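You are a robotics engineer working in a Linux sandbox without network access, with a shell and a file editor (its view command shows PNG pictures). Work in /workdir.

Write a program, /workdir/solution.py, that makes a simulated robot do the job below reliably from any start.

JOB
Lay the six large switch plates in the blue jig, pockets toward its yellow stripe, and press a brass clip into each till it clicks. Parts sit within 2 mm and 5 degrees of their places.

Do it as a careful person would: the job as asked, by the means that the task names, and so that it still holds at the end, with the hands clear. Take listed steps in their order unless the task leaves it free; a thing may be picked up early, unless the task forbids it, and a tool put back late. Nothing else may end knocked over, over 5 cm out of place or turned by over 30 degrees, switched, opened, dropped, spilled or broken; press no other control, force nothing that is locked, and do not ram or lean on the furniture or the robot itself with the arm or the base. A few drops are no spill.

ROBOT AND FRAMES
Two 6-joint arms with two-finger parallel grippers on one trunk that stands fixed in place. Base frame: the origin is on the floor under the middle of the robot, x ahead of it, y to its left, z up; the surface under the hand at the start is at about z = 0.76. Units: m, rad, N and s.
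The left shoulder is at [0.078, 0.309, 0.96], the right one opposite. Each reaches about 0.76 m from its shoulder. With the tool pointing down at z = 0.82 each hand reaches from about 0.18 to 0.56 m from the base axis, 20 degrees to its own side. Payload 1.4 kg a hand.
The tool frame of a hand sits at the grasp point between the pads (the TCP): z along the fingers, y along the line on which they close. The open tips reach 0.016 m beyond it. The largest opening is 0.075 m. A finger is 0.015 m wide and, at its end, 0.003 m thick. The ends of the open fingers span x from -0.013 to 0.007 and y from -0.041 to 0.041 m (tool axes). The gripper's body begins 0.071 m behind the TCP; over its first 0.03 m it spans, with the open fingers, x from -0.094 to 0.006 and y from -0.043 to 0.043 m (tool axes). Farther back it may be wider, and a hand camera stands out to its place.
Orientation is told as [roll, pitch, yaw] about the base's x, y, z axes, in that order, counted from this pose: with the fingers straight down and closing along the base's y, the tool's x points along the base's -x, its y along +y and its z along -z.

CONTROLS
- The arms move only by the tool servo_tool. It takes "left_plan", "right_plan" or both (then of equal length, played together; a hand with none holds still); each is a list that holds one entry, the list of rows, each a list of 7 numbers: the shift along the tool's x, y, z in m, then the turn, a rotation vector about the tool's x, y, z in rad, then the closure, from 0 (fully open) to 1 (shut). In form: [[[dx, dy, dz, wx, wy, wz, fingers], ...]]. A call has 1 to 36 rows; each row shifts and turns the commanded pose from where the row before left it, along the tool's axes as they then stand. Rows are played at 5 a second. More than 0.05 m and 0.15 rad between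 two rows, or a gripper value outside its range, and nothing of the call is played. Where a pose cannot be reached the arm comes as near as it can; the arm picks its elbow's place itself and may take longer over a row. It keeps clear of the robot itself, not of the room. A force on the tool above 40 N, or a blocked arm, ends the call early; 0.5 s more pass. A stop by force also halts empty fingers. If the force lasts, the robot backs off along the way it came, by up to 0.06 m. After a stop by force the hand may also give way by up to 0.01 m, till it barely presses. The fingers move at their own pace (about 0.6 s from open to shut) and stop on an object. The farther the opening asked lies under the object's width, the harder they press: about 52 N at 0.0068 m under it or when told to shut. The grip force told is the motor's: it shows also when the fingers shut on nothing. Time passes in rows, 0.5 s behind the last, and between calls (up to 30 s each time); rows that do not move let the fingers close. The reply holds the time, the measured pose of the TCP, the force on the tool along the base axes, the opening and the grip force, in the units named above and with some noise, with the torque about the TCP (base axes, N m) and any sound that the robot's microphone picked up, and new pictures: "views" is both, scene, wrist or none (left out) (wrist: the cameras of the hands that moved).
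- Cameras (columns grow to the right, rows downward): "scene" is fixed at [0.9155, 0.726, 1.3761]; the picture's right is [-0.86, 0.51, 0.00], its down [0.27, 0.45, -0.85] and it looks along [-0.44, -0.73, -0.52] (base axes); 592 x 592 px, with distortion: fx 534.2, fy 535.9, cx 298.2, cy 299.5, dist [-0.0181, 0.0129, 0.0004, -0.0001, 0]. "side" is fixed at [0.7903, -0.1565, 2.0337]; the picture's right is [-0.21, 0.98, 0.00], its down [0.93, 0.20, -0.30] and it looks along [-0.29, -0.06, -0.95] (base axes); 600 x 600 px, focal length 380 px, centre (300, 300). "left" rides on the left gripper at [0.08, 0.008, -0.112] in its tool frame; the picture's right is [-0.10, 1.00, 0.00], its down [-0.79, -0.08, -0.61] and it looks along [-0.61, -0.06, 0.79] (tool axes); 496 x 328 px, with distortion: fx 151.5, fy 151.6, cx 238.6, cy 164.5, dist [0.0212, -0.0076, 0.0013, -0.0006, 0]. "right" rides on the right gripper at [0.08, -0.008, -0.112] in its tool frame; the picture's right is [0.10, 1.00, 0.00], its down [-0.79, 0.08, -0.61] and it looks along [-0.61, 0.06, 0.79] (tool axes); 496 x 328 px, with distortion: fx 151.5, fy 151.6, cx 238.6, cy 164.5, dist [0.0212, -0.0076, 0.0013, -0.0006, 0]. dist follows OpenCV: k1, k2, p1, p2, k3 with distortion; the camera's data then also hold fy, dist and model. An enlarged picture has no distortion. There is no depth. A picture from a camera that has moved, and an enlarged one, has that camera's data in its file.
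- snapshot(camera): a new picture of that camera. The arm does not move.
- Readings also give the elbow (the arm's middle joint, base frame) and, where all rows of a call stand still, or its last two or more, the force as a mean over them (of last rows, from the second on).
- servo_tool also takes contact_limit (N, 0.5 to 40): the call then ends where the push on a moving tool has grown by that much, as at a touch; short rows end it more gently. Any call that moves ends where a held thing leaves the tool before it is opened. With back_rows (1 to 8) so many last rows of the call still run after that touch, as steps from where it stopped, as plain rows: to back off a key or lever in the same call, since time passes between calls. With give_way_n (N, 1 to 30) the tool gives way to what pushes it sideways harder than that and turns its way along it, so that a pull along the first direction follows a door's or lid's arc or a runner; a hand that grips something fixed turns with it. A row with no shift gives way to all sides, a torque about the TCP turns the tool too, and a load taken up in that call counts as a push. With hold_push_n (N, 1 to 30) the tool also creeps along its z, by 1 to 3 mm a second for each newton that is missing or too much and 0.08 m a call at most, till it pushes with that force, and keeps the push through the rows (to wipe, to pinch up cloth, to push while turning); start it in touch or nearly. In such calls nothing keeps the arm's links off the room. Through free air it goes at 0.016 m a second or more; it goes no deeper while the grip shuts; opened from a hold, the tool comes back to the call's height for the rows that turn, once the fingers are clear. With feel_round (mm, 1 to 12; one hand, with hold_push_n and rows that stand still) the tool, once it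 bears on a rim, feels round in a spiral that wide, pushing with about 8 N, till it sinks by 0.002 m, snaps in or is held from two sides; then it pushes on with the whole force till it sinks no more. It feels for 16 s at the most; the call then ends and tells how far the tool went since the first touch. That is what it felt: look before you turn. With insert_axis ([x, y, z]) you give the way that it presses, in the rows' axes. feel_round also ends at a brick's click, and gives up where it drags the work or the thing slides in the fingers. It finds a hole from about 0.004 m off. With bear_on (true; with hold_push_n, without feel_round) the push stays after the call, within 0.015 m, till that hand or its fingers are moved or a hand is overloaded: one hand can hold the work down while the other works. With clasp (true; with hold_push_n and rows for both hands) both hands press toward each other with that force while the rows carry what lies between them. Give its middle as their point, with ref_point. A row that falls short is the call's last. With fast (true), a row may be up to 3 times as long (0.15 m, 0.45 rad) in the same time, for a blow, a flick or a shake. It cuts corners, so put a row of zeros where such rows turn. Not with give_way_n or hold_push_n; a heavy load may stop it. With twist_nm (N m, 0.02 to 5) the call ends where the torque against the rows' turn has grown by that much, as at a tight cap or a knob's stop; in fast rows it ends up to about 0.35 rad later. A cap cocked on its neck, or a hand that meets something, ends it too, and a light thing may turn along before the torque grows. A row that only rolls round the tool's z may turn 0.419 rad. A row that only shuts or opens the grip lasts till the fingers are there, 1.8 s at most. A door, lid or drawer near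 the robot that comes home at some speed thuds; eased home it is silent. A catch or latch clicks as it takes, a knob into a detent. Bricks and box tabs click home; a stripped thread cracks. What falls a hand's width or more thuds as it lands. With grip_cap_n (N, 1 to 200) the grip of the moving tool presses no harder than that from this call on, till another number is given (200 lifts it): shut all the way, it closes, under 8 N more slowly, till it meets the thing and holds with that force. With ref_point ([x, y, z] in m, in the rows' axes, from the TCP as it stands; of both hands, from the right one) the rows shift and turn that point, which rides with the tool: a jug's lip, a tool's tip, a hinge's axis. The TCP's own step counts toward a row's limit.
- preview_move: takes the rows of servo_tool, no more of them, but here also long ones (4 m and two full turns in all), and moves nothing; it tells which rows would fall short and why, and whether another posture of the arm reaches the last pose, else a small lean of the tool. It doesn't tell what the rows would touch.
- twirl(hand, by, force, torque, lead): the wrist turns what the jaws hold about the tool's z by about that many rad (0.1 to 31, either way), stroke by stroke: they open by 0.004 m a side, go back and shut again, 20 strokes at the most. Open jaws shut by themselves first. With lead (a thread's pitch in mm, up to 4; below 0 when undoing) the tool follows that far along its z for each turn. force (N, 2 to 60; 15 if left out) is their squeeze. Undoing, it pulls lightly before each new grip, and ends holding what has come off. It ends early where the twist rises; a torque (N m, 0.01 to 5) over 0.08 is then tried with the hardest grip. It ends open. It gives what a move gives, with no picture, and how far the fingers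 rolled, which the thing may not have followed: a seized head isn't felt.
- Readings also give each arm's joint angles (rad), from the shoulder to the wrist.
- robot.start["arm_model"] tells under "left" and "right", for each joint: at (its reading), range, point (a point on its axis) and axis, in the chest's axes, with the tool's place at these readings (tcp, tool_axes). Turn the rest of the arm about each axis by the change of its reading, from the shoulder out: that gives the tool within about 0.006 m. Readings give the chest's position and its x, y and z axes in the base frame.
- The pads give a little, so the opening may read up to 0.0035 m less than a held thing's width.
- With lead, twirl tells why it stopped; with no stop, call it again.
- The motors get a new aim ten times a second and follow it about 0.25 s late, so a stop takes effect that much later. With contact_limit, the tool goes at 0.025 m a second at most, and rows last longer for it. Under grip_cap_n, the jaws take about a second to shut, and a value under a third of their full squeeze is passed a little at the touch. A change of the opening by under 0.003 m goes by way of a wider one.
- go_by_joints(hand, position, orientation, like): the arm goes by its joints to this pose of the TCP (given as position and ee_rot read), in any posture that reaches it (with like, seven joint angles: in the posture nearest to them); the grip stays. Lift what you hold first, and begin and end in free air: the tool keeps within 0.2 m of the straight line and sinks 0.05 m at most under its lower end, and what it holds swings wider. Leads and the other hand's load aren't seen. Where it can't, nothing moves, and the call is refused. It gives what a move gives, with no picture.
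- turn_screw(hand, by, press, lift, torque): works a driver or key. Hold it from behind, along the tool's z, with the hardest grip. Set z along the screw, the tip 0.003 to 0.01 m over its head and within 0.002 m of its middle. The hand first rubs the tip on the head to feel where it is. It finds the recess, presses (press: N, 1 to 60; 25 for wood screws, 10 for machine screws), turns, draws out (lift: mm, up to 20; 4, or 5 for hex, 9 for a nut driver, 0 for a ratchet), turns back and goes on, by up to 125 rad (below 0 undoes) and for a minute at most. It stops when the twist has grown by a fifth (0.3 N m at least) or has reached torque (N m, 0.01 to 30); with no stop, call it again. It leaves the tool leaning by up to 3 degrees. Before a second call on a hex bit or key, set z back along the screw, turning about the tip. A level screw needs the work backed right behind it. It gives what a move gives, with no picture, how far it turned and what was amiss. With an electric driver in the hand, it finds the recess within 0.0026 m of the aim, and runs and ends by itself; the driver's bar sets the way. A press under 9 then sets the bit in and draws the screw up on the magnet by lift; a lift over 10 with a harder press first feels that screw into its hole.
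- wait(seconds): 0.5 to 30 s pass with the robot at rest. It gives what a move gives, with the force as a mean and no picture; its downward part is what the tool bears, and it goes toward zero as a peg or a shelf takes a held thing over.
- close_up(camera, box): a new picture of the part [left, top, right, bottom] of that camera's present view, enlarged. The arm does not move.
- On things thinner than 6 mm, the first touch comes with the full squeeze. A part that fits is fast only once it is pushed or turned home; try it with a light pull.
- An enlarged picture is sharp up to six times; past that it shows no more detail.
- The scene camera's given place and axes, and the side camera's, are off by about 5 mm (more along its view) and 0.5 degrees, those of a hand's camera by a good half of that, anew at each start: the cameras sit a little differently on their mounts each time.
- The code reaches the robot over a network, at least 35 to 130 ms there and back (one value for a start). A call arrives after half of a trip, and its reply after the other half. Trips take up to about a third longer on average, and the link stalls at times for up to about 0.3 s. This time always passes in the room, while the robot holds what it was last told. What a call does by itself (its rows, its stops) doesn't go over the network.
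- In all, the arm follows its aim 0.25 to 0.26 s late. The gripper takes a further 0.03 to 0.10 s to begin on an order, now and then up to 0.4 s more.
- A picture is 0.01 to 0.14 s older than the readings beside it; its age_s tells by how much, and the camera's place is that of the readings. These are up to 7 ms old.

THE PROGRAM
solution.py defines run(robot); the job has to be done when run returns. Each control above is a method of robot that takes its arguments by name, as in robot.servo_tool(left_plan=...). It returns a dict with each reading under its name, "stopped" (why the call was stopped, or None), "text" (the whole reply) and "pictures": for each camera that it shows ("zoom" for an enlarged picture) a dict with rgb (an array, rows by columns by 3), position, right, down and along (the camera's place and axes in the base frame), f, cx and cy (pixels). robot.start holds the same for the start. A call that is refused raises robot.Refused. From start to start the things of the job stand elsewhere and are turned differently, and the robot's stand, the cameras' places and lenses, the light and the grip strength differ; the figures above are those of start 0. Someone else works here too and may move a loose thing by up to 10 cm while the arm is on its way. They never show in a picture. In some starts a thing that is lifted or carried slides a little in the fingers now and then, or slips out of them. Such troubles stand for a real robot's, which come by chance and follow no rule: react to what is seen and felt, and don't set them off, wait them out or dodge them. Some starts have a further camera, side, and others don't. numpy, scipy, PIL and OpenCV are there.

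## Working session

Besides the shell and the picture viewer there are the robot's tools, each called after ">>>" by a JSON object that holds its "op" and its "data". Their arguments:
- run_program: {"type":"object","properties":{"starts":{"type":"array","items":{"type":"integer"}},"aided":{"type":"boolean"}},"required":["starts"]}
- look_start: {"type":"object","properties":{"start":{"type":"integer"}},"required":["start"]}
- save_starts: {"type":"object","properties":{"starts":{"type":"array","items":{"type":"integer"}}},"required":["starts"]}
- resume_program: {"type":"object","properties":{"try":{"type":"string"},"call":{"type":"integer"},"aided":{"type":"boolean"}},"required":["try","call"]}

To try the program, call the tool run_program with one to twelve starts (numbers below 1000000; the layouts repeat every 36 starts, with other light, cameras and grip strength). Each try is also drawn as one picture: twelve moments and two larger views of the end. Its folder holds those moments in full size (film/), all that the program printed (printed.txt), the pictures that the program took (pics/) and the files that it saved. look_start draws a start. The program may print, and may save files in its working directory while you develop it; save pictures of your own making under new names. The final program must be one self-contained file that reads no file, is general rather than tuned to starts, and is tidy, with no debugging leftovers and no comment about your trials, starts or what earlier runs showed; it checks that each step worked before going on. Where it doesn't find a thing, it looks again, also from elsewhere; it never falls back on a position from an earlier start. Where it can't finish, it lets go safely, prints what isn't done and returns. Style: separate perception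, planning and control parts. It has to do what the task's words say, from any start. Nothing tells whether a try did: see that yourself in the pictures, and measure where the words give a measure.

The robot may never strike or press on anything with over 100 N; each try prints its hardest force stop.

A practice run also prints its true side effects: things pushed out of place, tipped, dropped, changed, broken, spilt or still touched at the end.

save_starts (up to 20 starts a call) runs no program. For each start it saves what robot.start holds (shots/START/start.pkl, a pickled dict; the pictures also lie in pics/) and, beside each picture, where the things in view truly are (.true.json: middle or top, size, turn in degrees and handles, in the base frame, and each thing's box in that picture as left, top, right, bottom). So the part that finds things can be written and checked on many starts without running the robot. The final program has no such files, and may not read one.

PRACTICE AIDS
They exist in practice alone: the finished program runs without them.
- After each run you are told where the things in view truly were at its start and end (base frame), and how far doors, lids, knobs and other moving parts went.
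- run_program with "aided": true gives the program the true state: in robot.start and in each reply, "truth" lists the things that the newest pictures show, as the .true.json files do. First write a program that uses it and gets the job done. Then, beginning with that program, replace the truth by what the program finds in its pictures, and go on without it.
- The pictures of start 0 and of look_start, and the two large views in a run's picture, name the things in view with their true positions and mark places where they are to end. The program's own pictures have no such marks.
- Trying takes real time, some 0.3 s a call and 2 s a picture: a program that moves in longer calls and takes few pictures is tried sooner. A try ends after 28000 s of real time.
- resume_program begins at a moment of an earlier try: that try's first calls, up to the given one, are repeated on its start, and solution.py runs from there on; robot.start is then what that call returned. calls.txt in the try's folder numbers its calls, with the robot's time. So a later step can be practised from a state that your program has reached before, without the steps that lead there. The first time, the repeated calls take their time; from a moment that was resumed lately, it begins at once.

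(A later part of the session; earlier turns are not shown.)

>>> {"op": "run_program", "data": {"starts": [324,325,326,327,328,329,330,331,332,333,334,335]}}

```text
start 324: the program ran to its end; ended at 1042 s after 480 calls; force stops 0; side effects: none; picture: runs/032_start324/film.png
truly, at the start (base frame, m): large switch plate middle [0.63, -0.176, 0.765], turned -3.0 degrees; large switch plate middle [0.437, -0.311, 0.765], turned 5.0 degrees; large switch plate middle [0.511, -0.189, 0.765], turned -87.0 degrees; large switch plate middle [0.585, -0.394, 0.765], turned 96.0 degrees; large switch plate middle [0.559, -0.107, 0.765], turned 76.0 degrees; large switch plate middle [0.443, -0.455, 0.765], turned -105.0 degrees; brass contact clip middle [0.491, 0.225, 0.766], turned 48.0 degrees; brass contact clip middle [0.495, 0.111, 0.766], turned 72.0 degrees; brass contact clip middle [0.543, 0.326, 0.766], turned -159.0 degrees; brass contact clip middle [0.442, 0.099, 0.766], turned -62.0 degrees; brass contact clip middle [0.637, 0.171, 0.766], turned 134.0 degrees; brass contact clip middle [0.606, 0.032, 0.766], turned 159.0 degrees; contact clip middle [0.51, -0.008, 0.765], turned 129.0 degrees; contact clip middle [0.527, -0.01, 0.765], turned 106.0 degrees; contact clip middle [0.516, 0.004, 0.765], turned 108.0 degrees; contact clip middle [0.536, -0.002, 0.765], turned 109.0 degrees
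truly, at the end (base frame, m): large switch plate middle [0.395, 0.013, 0.773], turned 0.0 degrees; large switch plate middle [0.395, -0.113, 0.773], turned 0.0 degrees; large switch plate middle [0.395, -0.071, 0.773], turned 0.0 degrees; large switch plate middle [0.395, -0.029, 0.773], turned 0.0 degrees; large switch plate middle [0.395, 0.055, 0.773], turned 0.0 degrees; large switch plate middle [0.395, -0.155, 0.773], turned 0.0 degrees; brass contact clip middle [0.404, 0.055, 0.779], turned 0.0 degrees; brass contact clip middle [0.404, 0.013, 0.779], turned 0.0 degrees; brass contact clip middle [0.405, -0.113, 0.779], turned -180.0 degrees; brass contact clip middle [0.405, -0.155, 0.779], turned -1.0 degrees; brass contact clip middle [0.405, -0.071, 0.779], turned -180.0 degrees; brass contact clip middle [0.405, -0.029, 0.779], turned -1.0 degrees; press lever middle [0.566, -0.771, 1.047], turned to -0.0 degrees (shut 0.0, open 95.0)
truly, parts that move: press lever turns from 0 (shut) to 95 (open) degrees: -0 at the start, -0 to -0 on the way, -0 at the end
Setback: the plate is not under the hand.
Setback: a plate is no longer where it was.
All six plates are in the jig with their clips clicked in.

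start 325: the program ran to its end; ended at 1122 s after 505 calls; force stops 0; side effects: none; picture: runs/032_start325/film.png
truly, at the start (base frame, m): large switch plate middle [0.564, 0.0, 0.765], turned -105.0 degrees; large switch plate middle [0.436, -0.094, 0.765], turned 1.0 degrees; large switch plate middle [0.639, -0.324, 0.765], turned 147.0 degrees; large switch plate middle [0.534, -0.085, 0.765], turned 149.0 degrees; large switch plate middle [0.507, -0.19, 0.765], turned -89.0 degrees; large switch plate middle [0.584, -0.235, 0.765], turned -118.0 degrees; brass contact clip middle [0.377, 0.316, 0.766], turned -6.0 degrees; brass contact clip middle [0.401, 0.466, 0.766], turned 52.0 degrees; brass contact clip middle [0.634, 0.326, 0.766], turned 124.0 degrees; brass contact clip middle [0.569, 0.275, 0.766], turned -71.0 degrees; brass contact clip middle [0.505, 0.391, 0.766], turned -124.0 degrees; brass contact clip middle [0.505, 0.438, 0.766], turned 31.0 degrees; microfibre cloth middle [0.308, -0.688, 0.763]; contact clip middle [0.513, 0.17, 0.765], turned -134.0 degrees; press lever middle [0.566, -0.621, 1.047], turned to -0.0 degrees (shut 0.0, open 95.0); contact clip middle [0.51, 0.142, 0.765], turned 129.0 degrees
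truly, at the end (base frame, m): large switch plate middle [0.395, 0.205, 0.773], turned 0.0 degrees; large switch plate middle [0.395, -0.005, 0.773], turned 0.0 degrees; large switch plate middle [0.395, 0.08, 0.773], turned 0.0 degrees; large switch plate middle [0.395, 0.163, 0.773], turned 0.0 degrees; large switch plate middle [0.395, 0.037, 0.773], turned 0.0 degrees; large switch plate middle [0.395, 0.122, 0.773], turned 0.0 degrees; brass contact clip middle [0.404, 0.163, 0.779], turned 0.0 degrees; brass contact clip middle [0.404, 0.206, 0.779], turned 0.0 degrees; brass contact clip middle [0.404, 0.037, 0.779], turned 0.0 degrees; brass contact clip middle [0.404, 0.08, 0.779], turned -180.0 degrees; brass contact clip middle [0.404, 0.122, 0.779], turned -180.0 degrees; brass contact clip middle [0.404, -0.005, 0.779], turned 0.0 degrees; microfibre cloth middle [0.308, -0.688, 0.763]; press lever middle [0.566, -0.621, 1.047], turned to -0.0 degrees (shut 0.0, open 95.0); press ram middle [0.63, -0.664, 0.96], slid to -0.0 (shut 0.0, open 0.062)
truly, parts that move: press lever turns from 0 (shut) to 95 (open) degrees: -0 at the start, -0 to -0 on the way, -0 at the end; press ram slides from 0 (shut) to 62 (open) mm: -0 at the start, -0 to -0 on the way, -0 at the end; probe arm turns from -48 (shut) to 0 (open) degrees: -48 at the start, -48 to -48 on the way, -48 at the end
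All six plates are in the jig with their clips clicked in.

start 326: the program ran to its end; ended at 1022 s after 477 calls; force stops 0; side effects: none; picture: runs/032_start326/film.png
truly, at the start (base frame, m): large switch plate middle [0.554, -0.145, 0.765], turned -128.0 degrees; large switch plate middle [0.481, -0.341, 0.765], turned 20.0 degrees; large switch plate middle [0.576, -0.392, 0.765], turned -147.0 degrees; large switch plate middle [0.634, -0.205, 0.765], turned -123.0 degrees; large switch plate middle [0.524, -0.479, 0.765], turned -125.0 degrees; large switch plate middle [0.532, -0.236, 0.765], turned 52.0 degrees; brass contact clip middle [0.51, -0.08, 0.766], turned -23.0 degrees; brass contact clip middle [0.553, 0.333, 0.766], turned -25.0 degrees; brass contact clip middle [0.54, 0.17, 0.766], turned 167.0 degrees; brass contact clip middle [0.504, -0.025, 0.766], turned 87.0 degrees; brass contact clip middle [0.664, 0.167, 0.766], turned -122.0 degrees; brass contact clip middle [0.714, 0.104, 0.766], turned -10.0 degrees; contact clip middle [0.56, -0.058, 0.765], turned 129.0 degrees; contact clip middle [0.566, -0.046, 0.765], turned 108.0 degrees; contact clip middle [0.577, -0.06, 0.765], turned 106.0 degrees; contact clip middle [0.563, -0.03, 0.765], turned -134.0 degrees
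truly, at the end (base frame, m): large switch plate middle [0.445, 0.005, 0.773], turned 0.0 degrees; large switch plate middle [0.445, -0.205, 0.773], turned 0.0 degrees; large switch plate middle [0.445, -0.037, 0.773], turned 0.0 degrees; large switch plate middle [0.445, -0.079, 0.773], turned 0.0 degrees; large switch plate middle [0.445, -0.163, 0.773], turned 0.0 degrees; large switch plate middle [0.445, -0.121, 0.773], turned 0.0 degrees; brass contact clip middle [0.455, -0.205, 0.779], turned 0.0 degrees; brass contact clip middle [0.455, -0.037, 0.779], turned 0.0 degrees; brass contact clip middle [0.455, -0.079, 0.779], turned -180.0 degrees; brass contact clip middle [0.455, -0.121, 0.779], turned 180.0 degrees; brass contact clip middle [0.454, -0.163, 0.779], turned 180.0 degrees; brass contact clip middle [0.455, 0.005, 0.779], turned 0.0 degrees
All six plates are in the jig with their clips clicked in.

start 327: the program ran to its end; ended at 1073 s after 519 calls; force stops 0; side effects: none; picture: runs/032_start327/film.png
truly, at the start (base frame, m): large switch plate middle [0.501, -0.161, 0.765], turned 43.0 degrees; large switch plate middle [0.431, -0.241, 0.765], turned 17.0 degrees; large switch plate middle [0.688, -0.34, 0.765], turned -51.0 degrees; large switch plate middle [0.542, -0.04, 0.765], turned 62.0 degrees; large switch plate middle [0.519, -0.248, 0.765], turned 27.0 degrees; large switch plate middle [0.599, -0.325, 0.765], turned -170.0 degrees; brass contact clip middle [0.293, 0.181, 0.766], turned 159.0 degrees; brass contact clip middle [0.523, 0.198, 0.766], turned -30.0 degrees; brass contact clip middle [0.596, 0.173, 0.766], turned 43.0 degrees; brass contact clip middle [0.472, -0.093, 0.766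], turned 135.0 degrees; brass contact clip middle [0.447, 0.168, 0.766], turned 70.0 degrees; brass contact clip middle [0.518, 0.26, 0.766], turned -3.0 degrees; contact clip middle [0.51, 0.042, 0.765], turned 129.0 degrees; contact clip middle [0.527, 0.04, 0.765], turned 106.0 degrees; contact clip middle [0.516, 0.054, 0.765], turned 108.0 degrees; contact clip middle [0.513, 0.07, 0.765], turned -134.0 degrees
truly, at the end (base frame, m): large switch plate middle [0.395, 0.021, 0.773], turned 0.0 degrees; large switch plate middle [0.395, -0.105, 0.773], turned 0.0 degrees; large switch plate middle [0.395, -0.021, 0.773], turned 0.0 degrees; large switch plate middle [0.395, 0.063, 0.773], turned 0.0 degrees; large switch plate middle [0.395, -0.063, 0.773], turned 0.0 degrees; large switch plate middle [0.395, 0.105, 0.773], turned 0.0 degrees; brass contact clip middle [0.404, 0.063, 0.779], turned 180.0 degrees; brass contact clip middle [0.405, -0.021, 0.779], turned 0.0 degrees; brass contact clip middle [0.404, -0.063, 0.779], turned -1.0 degrees; brass contact clip middle [0.404, -0.105, 0.779], turned 0.0 degrees; brass contact clip middle [0.404, 0.105, 0.779], turned 0.0 degrees; brass contact clip middle [0.405, 0.021, 0.779], turned 0.0 degrees; press lever middle [0.566, -0.721, 1.047], turned to -0.0 degrees (shut 0.0, open 95.0); microfibre cloth middle [0.307, -0.788, 0.763]
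truly, parts that move: press lever turns from 0 (shut) to 95 (open) degrees: -0 at the start, -0 to -0 on the way, -0 at the end; press ram slides from 0 (shut) to 62 (open) mm: -0 at the start, -0 to -0 on the way, -0 at the end; probe arm turns from -48 (shut) to 0 (open) degrees: -48 at the start, -48 to -48 on the way, -48 at the end
Setback: the plate is not under the hand.
Setback: a plate is no longer where it was.
All six plates are in the jig with their clips clicked in.

start 328: the program ran to its end; ended at 1244 s after 589 calls; force stops 0; side effects: none; picture: runs/032_start328/film.png
truly, at the start (base frame, m): large switch plate middle [0.518, -0.075, 0.765], turned 80.0 degrees; large switch plate middle [0.437, -0.224, 0.765], turned 20.0 degrees; large switch plate middle [0.452, -0.113, 0.765], turned 70.0 degrees; large switch plate middle [0.441, -0.296, 0.765], turned -105.0 degrees; large switch plate middle [0.604, -0.379, 0.765], turned -163.0 degrees; large switch plate middle [0.656, -0.247, 0.765], turned -97.0 degrees; brass contact clip middle [0.551, 0.302, 0.766], turned 106.0 degrees; brass contact clip middle [0.552, 0.024, 0.766], turned -139.0 degrees; brass contact clip middle [0.466, 0.392, 0.766], turned 109.0 degrees; brass contact clip middle [0.585, 0.357, 0.766], turned -129.0 degrees; brass contact clip middle [0.509, 0.335, 0.766], turned -104.0 degrees; brass contact clip middle [0.522, 0.402, 0.766], turned -128.0 degrees; microfibre cloth middle [0.307, -0.688, 0.763]; press lever middle [0.566, -0.621, 1.047], turned to -0.0 degrees (shut 0.0, open 95.0); press ram middle [0.63, -0.664, 0.96], slid to -0.0 (shut 0.0, open 0.062)
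truly, at the end (base frame, m): large switch plate middle [0.395, 0.079, 0.773], turned 0.0 degrees; large switch plate middle [0.395, 0.163, 0.773], turned 0.0 degrees; large switch plate middle [0.395, 0.037, 0.773], turned 0.0 degrees; large switch plate middle [0.395, -0.005, 0.773], turned 0.0 degrees; large switch plate middle [0.395, 0.121, 0.773], turned 0.0 degrees; large switch plate middle [0.395, 0.205, 0.773], turned 0.0 degrees; brass contact clip middle [0.404, 0.037, 0.779], turned 1.0 degrees; brass contact clip middle [0.405, -0.005, 0.779], turned -179.0 degrees; brass contact clip middle [0.404, 0.205, 0.779], turned 1.0 degrees; brass contact clip middle [0.405, 0.079, 0.779], turned -180.0 degrees; brass contact clip middle [0.404, 0.121, 0.779], turned -180.0 degrees; brass contact clip middle [0.404, 0.163, 0.779], turned -180.0 degrees; microfibre cloth middle [0.307, -0.688, 0.763]; press lever middle [0.566, -0.621, 1.047], turned to -0.0 degrees (shut 0.0, open 95.0); press ram middle [0.63, -0.664, 0.96], slid to -0.0 (shut 0.0, open 0.062)
truly, parts that move: press lever turns from 0 (shut) to 95 (open) degrees: -0 at the start, -0 to -0 on the way, -0 at the end; press ram slides from 0 (shut) to 62 (open) mm: -0 at the start, -0 to -0 on the way, -0 at the end; probe arm turns from -48 (shut) to 0 (open) degrees: -48 at the start, -48 to -48 on the way, -48 at the end
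Setback: the plate is not under the hand.
Setback: a plate is no longer where it was.
Setback: the clip does not go into its seat.
All six plates are in the jig with their clips clicked in.

start 329: the program ran to its end; ended at 964 s after 450 calls; force stops 0; side effects: none; picture: runs/032_start329/film.png
truly, at the start (base frame, m): large switch plate middle [0.514, -0.088, 0.765], turned -110.0 degrees; large switch plate middle [0.433, -0.256, 0.765], turned -8.0 degrees; large switch plate middle [0.539, 0.013, 0.765], turned -155.0 degrees; large switch plate middle [0.5, -0.438, 0.765], turned 154.0 degrees; large switch plate middle [0.478, -0.338, 0.765], turned 83.0 degrees; large switch plate middle [0.557, -0.337, 0.765], turned -163.0 degrees; brass contact clip middle [0.418, 0.297, 0.766], turned -71.0 degrees; brass contact clip middle [0.465, 0.341, 0.766], turned 74.0 degrees; brass contact clip middle [0.529, 0.277, 0.766], turned -95.0 degrees; brass contact clip middle [0.454, 0.172, 0.766], turned 92.0 degrees; brass contact clip middle [0.616, 0.144, 0.766], turned -159.0 degrees; brass contact clip middle [0.489, 0.239, 0.766], turned -88.0 degrees; contact clip middle [0.51, 0.092, 0.765], turned 129.0 degrees; contact clip middle [0.513, 0.12, 0.765], turned -134.0 degrees; contact clip middle [0.515, 0.104, 0.765], turned 108.0 degrees; contact clip middle [0.522, 0.136, 0.765], turned -161.0 degrees
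truly, at the end (base frame, m): large switch plate middle [0.395, 0.113, 0.773], turned -1.0 degrees; large switch plate middle [0.395, -0.055, 0.773], turned 0.0 degrees; large switch plate middle [0.395, 0.155, 0.773], turned 0.0 degrees; large switch plate middle [0.395, -0.013, 0.773], turned 0.0 degrees; large switch plate middle [0.395, 0.029, 0.773], turned 0.0 degrees; large switch plate middle [0.395, 0.072, 0.773], turned 0.0 degrees; brass contact clip middle [0.404, 0.155, 0.779], turned 180.0 degrees; brass contact clip middle [0.404, 0.113, 0.779], turned -1.0 degrees; brass contact clip middle [0.404, 0.029, 0.779], turned 180.0 degrees; brass contact clip middle [0.405, -0.013, 0.779], turned -1.0 degrees; brass contact clip middle [0.405, -0.055, 0.779], turned 179.0 degrees; brass contact clip middle [0.404, 0.072, 0.779], turned 180.0 degrees; microfibre cloth middle [0.308, -0.738, 0.763]; press lever middle [0.566, -0.671, 1.047], turned to -0.0 degrees (shut 0.0, open 95.0)
truly, parts that move: press lever turns from 0 (shut) to 95 (open) degrees: -0 at the start, -0 to -0 on the way, -0 at the end; press ram slides from 0 (shut) to 62 (open) mm: -0 at the start, -0 to -0 on the way, -0 at the end; probe arm turns from -48 (shut) to 0 (open) degrees: -48 at the start, -48 to -48 on the way, -48 at the end
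All six plates are in the jig with their clips clicked in.

start 330: the program ran to its end; ended at 915 s after 427 calls; force stops 0; side effects: none; picture: runs/032_start330/film.png
truly, at the start (base frame, m): large switch plate middle [0.479, -0.108, 0.765], turned -96.0 degrees; large switch plate middle [0.435, -0.258, 0.765], turned -2.0 degrees; large switch plate middle [0.592, -0.335, 0.765], turned 63.0 degrees; large switch plate middle [0.51, -0.375, 0.765], turned -11.0 degrees; large switch plate middle [0.572, -0.102, 0.765], turned 40.0 degrees; large switch plate middle [0.515, -0.257, 0.765], turned 179.0 degrees; brass contact clip middle [0.432, 0.33, 0.766], turned -44.0 degrees; brass contact clip middle [0.526, 0.311, 0.766], turned 18.0 degrees; brass contact clip middle [0.492, 0.189, 0.766], turned 6.0 degrees; brass contact clip middle [0.615, 0.281, 0.766], turned -38.0 degrees; brass contact clip middle [0.455, 0.007, 0.766], turned 78.0 degrees; brass contact clip middle [0.561, 0.191, 0.766], turned 48.0 degrees; contact clip middle [0.522, 0.086, 0.765], turned -161.0 degrees; contact clip middle [0.513, 0.07, 0.765], turned -134.0 degrees; contact clip middle [0.516, 0.054, 0.765], turned 108.0 degrees; contact clip middle [0.526, 0.068, 0.765], turned -104.0 degrees
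truly, at the end (base frame, m): large switch plate middle [0.395, 0.021, 0.773], turned 0.0 degrees; large switch plate middle [0.395, -0.105, 0.773], turned 0.0 degrees; large switch plate middle [0.395, 0.063, 0.773], turned 0.0 degrees; large switch plate middle [0.395, -0.063, 0.773], turned 0.0 degrees; large switch plate middle [0.395, 0.105, 0.773], turned 0.0 degrees; large switch plate middle [0.395, -0.021, 0.773], turned 0.0 degrees; brass contact clip middle [0.404, 0.105, 0.779], turned 0.0 degrees; brass contact clip middle [0.405, -0.021, 0.779], turned 0.0 degrees; brass contact clip middle [0.404, 0.063, 0.779], turned 0.0 degrees; brass contact clip middle [0.405, -0.063, 0.779], turned 0.0 degrees; brass contact clip middle [0.405, -0.105, 0.779], turned 180.0 degrees; brass contact clip middle [0.405, 0.021, 0.779], turned -180.0 degrees; press lever middle [0.566, -0.721, 1.047], turned to -0.0 degrees (shut 0.0, open 95.0); microfibre cloth middle [0.307, -0.788, 0.763]
truly, parts that move: press lever turns from 0 (shut) to 95 (open) degrees: -0 at the start, -0 to -0 on the way, -0 at the end; press ram slides from 0 (shut) to 62 (open) mm: -0 at the start, -0 to -0 on the way, -0 at the end; probe arm turns from -48 (shut) to 0 (open) degrees: -48 at the start, -48 to -48 on the way, -48 at the end
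Setback: the clip is not under the hand.
Setback: a clip is no longer where it was.
All six plates are in the jig with their clips clicked in.

start 331: the program ran to its end; ended at 1019 s after 461 calls; force stops 0; side effects: none; picture: runs/032_start331/film.png
truly, at the start (base frame, m): large switch plate middle [0.617, -0.157, 0.765], turned -72.0 degrees; large switch plate middle [0.491, -0.298, 0.765], turned 17.0 degrees; large switch plate middle [0.609, -0.52, 0.765], turned -119.0 degrees; large switch plate middle [0.54, -0.141, 0.765], turned -161.0 degrees; large switch plate middle [0.62, -0.388, 0.765], turned -125.0 degrees; large switch plate middle [0.492, -0.41, 0.765], turned 161.0 degrees; brass contact clip middle [0.573, 0.307, 0.766], turned 95.0 degrees; brass contact clip middle [0.368, 0.17, 0.766], turned 115.0 degrees; brass contact clip middle [0.491, 0.16, 0.766], turned 146.0 degrees; brass contact clip middle [0.541, 0.111, 0.766], turned 125.0 degrees; brass contact clip middle [0.62, 0.23, 0.766], turned 84.0 degrees; brass contact clip middle [0.559, 0.243, 0.766], turned 146.0 degrees
truly, at the end (base frame, m): large switch plate middle [0.445, 0.055, 0.773], turned 0.0 degrees; large switch plate middle [0.445, -0.113, 0.773], turned 0.0 degrees; large switch plate middle [0.445, -0.071, 0.773], turned 0.0 degrees; large switch plate middle [0.445, -0.029, 0.773], turned 0.0 degrees; large switch plate middle [0.445, 0.013, 0.773], turned 0.0 degrees; large switch plate middle [0.445, -0.155, 0.773], turned 0.0 degrees; brass contact clip middle [0.455, 0.013, 0.779], turned 0.0 degrees; brass contact clip middle [0.455, -0.113, 0.779], turned -179.0 degrees; brass contact clip middle [0.455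, 0.055, 0.779], turned 180.0 degrees; brass contact clip middle [0.455, -0.071, 0.779], turned 180.0 degrees; brass contact clip middle [0.455, -0.029, 0.779], turned 0.0 degrees; brass contact clip middle [0.455, -0.155, 0.779], turned 180.0 degrees
truly, parts that move: press lever turns from 0 (shut) to 95 (open) degrees: -0 at the start, -0 to -0 on the way, -0 at the end
All six plates are in the jig with their clips clicked in.

start 332: the program ran to its end; ended at 1133 s after 514 calls; force stops 0; side effects: none; picture: runs/032_start332/film.png
truly, at the start (base frame, m): large switch plate middle [0.556, -0.312, 0.765], turned -59.0 degrees; large switch plate middle [0.432, -0.168, 0.765], turned -15.0 degrees; large switch plate middle [0.539, -0.427, 0.765], turned -110.0 degrees; large switch plate middle [0.483, -0.027, 0.765], turned -10.0 degrees; large switch plate middle [0.565, -0.196, 0.765], turned 135.0 degrees; large switch plate middle [0.558, -0.095, 0.765], turned -90.0 degrees; brass contact clip middle [0.569, -0.016, 0.766], turned 81.0 degrees; brass contact clip middle [0.369, 0.222, 0.766], turned -139.0 degrees; brass contact clip middle [0.545, 0.181, 0.766], turned 177.0 degrees; brass contact clip middle [0.615, 0.045, 0.766], turned 119.0 degrees; brass contact clip middle [0.466, 0.227, 0.766], turned 56.0 degrees; brass contact clip middle [0.606, 0.15, 0.766], turned 86.0 degrees; contact clip middle [0.51, 0.042, 0.765], turned 129.0 degrees; contact clip middle [0.513, 0.07, 0.765], turned -134.0 degrees; contact clip middle [0.515, 0.054, 0.765], turned 108.0 degrees; contact clip middle [0.522, 0.086, 0.765], turned -161.0 degrees
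truly, at the end (base frame, m): large switch plate middle [0.395, 0.021, 0.773], turned 0.0 degrees; large switch plate middle [0.395, -0.063, 0.773], turned 0.0 degrees; large switch plate middle [0.395, -0.105, 0.773], turned 0.0 degrees; large switch plate middle [0.395, 0.063, 0.773], turned 0.0 degrees; large switch plate middle [0.395, -0.021, 0.773], turned 0.0 degrees; large switch plate middle [0.395, 0.106, 0.773], turned 0.0 degrees; brass contact clip middle [0.404, -0.105, 0.779], turned -180.0 degrees; brass contact clip middle [0.404, 0.106, 0.779], turned 180.0 degrees; brass contact clip middle [0.405, -0.021, 0.779], turned -180.0 degrees; brass contact clip middle [0.405, 0.021, 0.779], turned 0.0 degrees; brass contact clip middle [0.404, 0.064, 0.779], turned 0.0 degrees; brass contact clip middle [0.404, -0.063, 0.779], turned 0.0 degrees; press lever middle [0.566, -0.721, 1.047], turned to -0.0 degrees (shut 0.0, open 95.0); microfibre cloth middle [0.308, -0.788, 0.763]
truly, parts that move: press lever turns from 0 (shut) to 95 (open) degrees: -0 at the start, -0 to -0 on the way, -0 at the end; press ram slides from 0 (shut) to 62 (open) mm: -0 at the start, -0 to -0 on the way, -0 at the end; probe arm turns from -48 (shut) to 0 (open) degrees: -48 at the start, -48 to -48 on the way, -48 at the end
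Setback: the plate is not under the hand.
Setback: a plate is no longer where it was.
All six plates are in the jig with their clips clicked in.

start 333: the program ran to its end; ended at 1210 s after 534 calls; force stops 0; side effects: none; picture: runs/032_start333/film.png
truly, at the start (base frame, m): large switch plate middle [0.695, -0.251, 0.765], turned 163.0 degrees; large switch plate middle [0.429, -0.201, 0.765], turned 25.0 degrees; large switch plate middle [0.567, -0.266, 0.765], turned -56.0 degrees; large switch plate middle [0.474, -0.085, 0.765], turned -166.0 degrees; large switch plate middle [0.536, -0.348, 0.765], turned 84.0 degrees; large switch plate middle [0.462, -0.313, 0.765], turned 86.0 degrees; brass contact clip middle [0.257, 0.44, 0.766], turned -136.0 degrees; brass contact clip middle [0.551, 0.347, 0.766], turned 52.0 degrees; brass contact clip middle [0.441, 0.375, 0.766], turned -44.0 degrees; brass contact clip middle [0.452, 0.253, 0.766], turned 172.0 degrees; brass contact clip middle [0.472, 0.08, 0.766], turned 25.0 degrees; brass contact clip middle [0.622, 0.385, 0.766], turned -136.0 degrees; microfibre cloth middle [0.308, -0.688, 0.763]; press lever middle [0.566, -0.621, 1.047], turned to -0.0 degrees (shut 0.0, open 95.0); steel clip dish middle [0.53, 0.175, 0.765], turned 94.0 degrees; press ram middle [0.63, -0.664, 0.96], slid to -0.0 (shut 0.0, open 0.062)
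truly, at the end (base frame, m): large switch plate middle [0.395, 0.164, 0.773], turned 0.0 degrees; large switch plate middle [0.395, -0.005, 0.773], turned 0.0 degrees; large switch plate middle [0.395, 0.079, 0.773], turned 0.0 degrees; large switch plate middle [0.395, 0.205, 0.773], turned 0.0 degrees; large switch plate middle [0.395, 0.038, 0.773], turned 0.0 degrees; large switch plate middle [0.395, 0.121, 0.773], turned 0.0 degrees; brass contact clip middle [0.404, 0.164, 0.779], turned -180.0 degrees; brass contact clip middle [0.405, 0.079, 0.779], turned 0.0 degrees; brass contact clip middle [0.404, 0.205, 0.779], turned 0.0 degrees; brass contact clip middle [0.404, 0.122, 0.779], turned 180.0 degrees; brass contact clip middle [0.404, 0.038, 0.779], turned 0.0 degrees; brass contact clip middle [0.405, -0.005, 0.779], turned 180.0 degrees; microfibre cloth middle [0.308, -0.688, 0.763]; press lever middle [0.566, -0.621, 1.047], turned to -0.0 degrees (shut 0.0, open 95.0); press ram middle [0.63, -0.664, 0.96], slid to -0.0 (shut 0.0, open 0.062)
truly, parts that move: press lever turns from 0 (shut) to 95 (open) degrees: -0 at the start, -0 to -0 on the way, -0 at the end; press ram slides from 0 (shut) to 62 (open) mm: -0 at the start, -0 to -0 on the way, -0 at the end; probe arm turns from -48 (shut) to 0 (open) degrees: -48 at the start, -48 to -48 on the way, -48 at the end
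Setback: the plate does not sit in its seat.
All six plates are in the jig with their clips clicked in.

start 334: the program ran to its end; ended at 1070 s after 505 calls; force stops 0; side effects: none; picture: runs/032_start334/film.png
truly, at the start (base frame, m): large switch plate middle [0.467, -0.164, 0.765], turned -84.0 degrees; large switch plate middle [0.433, -0.387, 0.765], turned 28.0 degrees; large switch plate middle [0.478, -0.456, 0.765], turned 26.0 degrees; large switch plate middle [0.543, -0.207, 0.765], turned -25.0 degrees; large switch plate middle [0.544, -0.542, 0.765], turned -177.0 degrees; large switch plate middle [0.585, -0.468, 0.765], turned 75.0 degrees; brass contact clip middle [0.583, 0.123, 0.766], turned -74.0 degrees; brass contact clip middle [0.429, 0.237, 0.766], turned -110.0 degrees; brass contact clip middle [0.575, 0.059, 0.766], turned 85.0 degrees; brass contact clip middle [0.552, 0.205, 0.766], turned -178.0 degrees; brass contact clip middle [0.467, -0.261, 0.766], turned -32.0 degrees; brass contact clip middle [0.515, 0.066, 0.766], turned 17.0 degrees; metal scoop middle [0.56, 0.7, 0.781], turned 175.0 degrees; assembled switch plate middle [0.625, -0.358, 0.762], turned 84.0 degrees
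truly, at the end (base frame, m): large switch plate middle [0.395, -0.037, 0.773], turned 0.0 degrees; large switch plate middle [0.395, -0.163, 0.773], turned 0.0 degrees; large switch plate middle [0.395, -0.121, 0.773], turned 0.0 degrees; large switch plate middle [0.395, 0.006, 0.773], turned 0.0 degrees; large switch plate middle [0.395, -0.205, 0.773], turned 0.0 degrees; large switch plate middle [0.395, -0.079, 0.773], turned 0.0 degrees; brass contact clip middle [0.404, -0.163, 0.779], turned -180.0 degrees; brass contact clip middle [0.404, 0.006, 0.779], turned 180.0 degrees; brass contact clip middle [0.405, -0.121, 0.779], turned 0.0 degrees; brass contact clip middle [0.405, -0.079, 0.779], turned -180.0 degrees; brass contact clip middle [0.404, -0.205, 0.779], turned 0.0 degrees; brass contact clip middle [0.405, -0.037, 0.779], turned 0.0 degrees
Setback: the fingers did not close on the plate.
Setback: the clip is not under the hand.
Setback: a clip is no longer where it was.
All six plates are in the jig with their clips clicked in.

start 335: the program ran to its end; ended at 961 s after 441 calls; force stops 0; side effects: none; picture: runs/032_start335/film.png
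truly, at the start (base frame, m): large switch plate middle [0.492, -0.267, 0.765], turned 167.0 degrees; large switch plate middle [0.436, -0.191, 0.765], turned 4.0 degrees; large switch plate middle [0.625, -0.378, 0.765], turned -106.0 degrees; large switch plate middle [0.463, -0.063, 0.765], turned -137.0 degrees; large switch plate middle [0.571, -0.059, 0.765], turned 138.0 degrees; large switch plate middle [0.621, -0.292, 0.765], turned -31.0 degrees; brass contact clip middle [0.339, 0.437, 0.766], turned 95.0 degrees; brass contact clip middle [0.3, 0.396, 0.766], turned -95.0 degrees; brass contact clip middle [0.53, 0.377, 0.766], turned -115.0 degrees; brass contact clip middle [0.493, 0.077, 0.766], turned 101.0 degrees; brass contact clip middle [0.573, 0.494, 0.766], turned 109.0 degrees; brass contact clip middle [0.459, 0.426, 0.766], turned 96.0 degrees; contact clip middle [0.51, 0.142, 0.765], turned 129.0 degrees; contact clip middle [0.513, 0.17, 0.765], turned -134.0 degrees; contact clip middle [0.515, 0.154, 0.765], turned 108.0 degrees; contact clip middle [0.522, 0.186, 0.765], turned -161.0 degrees
truly, at the end (base frame, m): large switch plate middle [0.395, -0.005, 0.773], turned 0.0 degrees; large switch plate middle [0.395, 0.038, 0.773], turned 0.0 degrees; large switch plate middle [0.395, 0.122, 0.773], turned 0.0 degrees; large switch plate middle [0.395, 0.163, 0.773], turned 0.0 degrees; large switch plate middle [0.395, 0.205, 0.773], turned 0.0 degrees; large switch plate middle [0.395, 0.079, 0.773], turned 0.0 degrees; brass contact clip middle [0.404, 0.205, 0.779], turned 0.0 degrees; brass contact clip middle [0.404, 0.122, 0.779], turned 180.0 degrees; brass contact clip middle [0.404, 0.038, 0.779], turned -180.0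 degrees; brass contact clip middle [0.404, -0.005, 0.779], turned 179.0 degrees; brass contact clip middle [0.405, 0.079, 0.779], turned -1.0 degrees; brass contact clip middle [0.404, 0.164, 0.779], turned 0.0 degrees; microfibre cloth middle [0.308, -0.688, 0.763]; press lever middle [0.566, -0.621, 1.047], turned to -0.0 degrees (shut 0.0, open 95.0); press ram middle [0.63, -0.664, 0.96], slid to -0.0 (shut 0.0, open 0.062)
truly, parts that move: press lever turns from 0 (shut) to 95 (open) degrees: -0 at the start, -0 to -0 on the way, -0 at the end; press ram slides from 0 (shut) to 62 (open) mm: -0 at the start, -0 to -0 on the way, -0 at the end; probe arm turns from -48 (shut) to 0 (open) degrees: -48 at the start, -48 to -48 on the way, -48 at the end
All six plates are in the jig with their clips clicked in.
```

```bash
cd /workdir && sha1sum solution.py && wc -l solution.py && ls runs | tail -14 && ls runs/032_start333
```

```text
67a65eaf614f158541bba176779a4d111b359d4a  solution.py
2293 solution.py
031_start212
031_start213
032_start324
032_start325
032_start326
032_start327
032_start328
032_start329
032_start330
032_start331
032_start332
032_start333
032_start334
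032_start335
calls.txt
film
film.png
pics
printed.txt
solution.py
```

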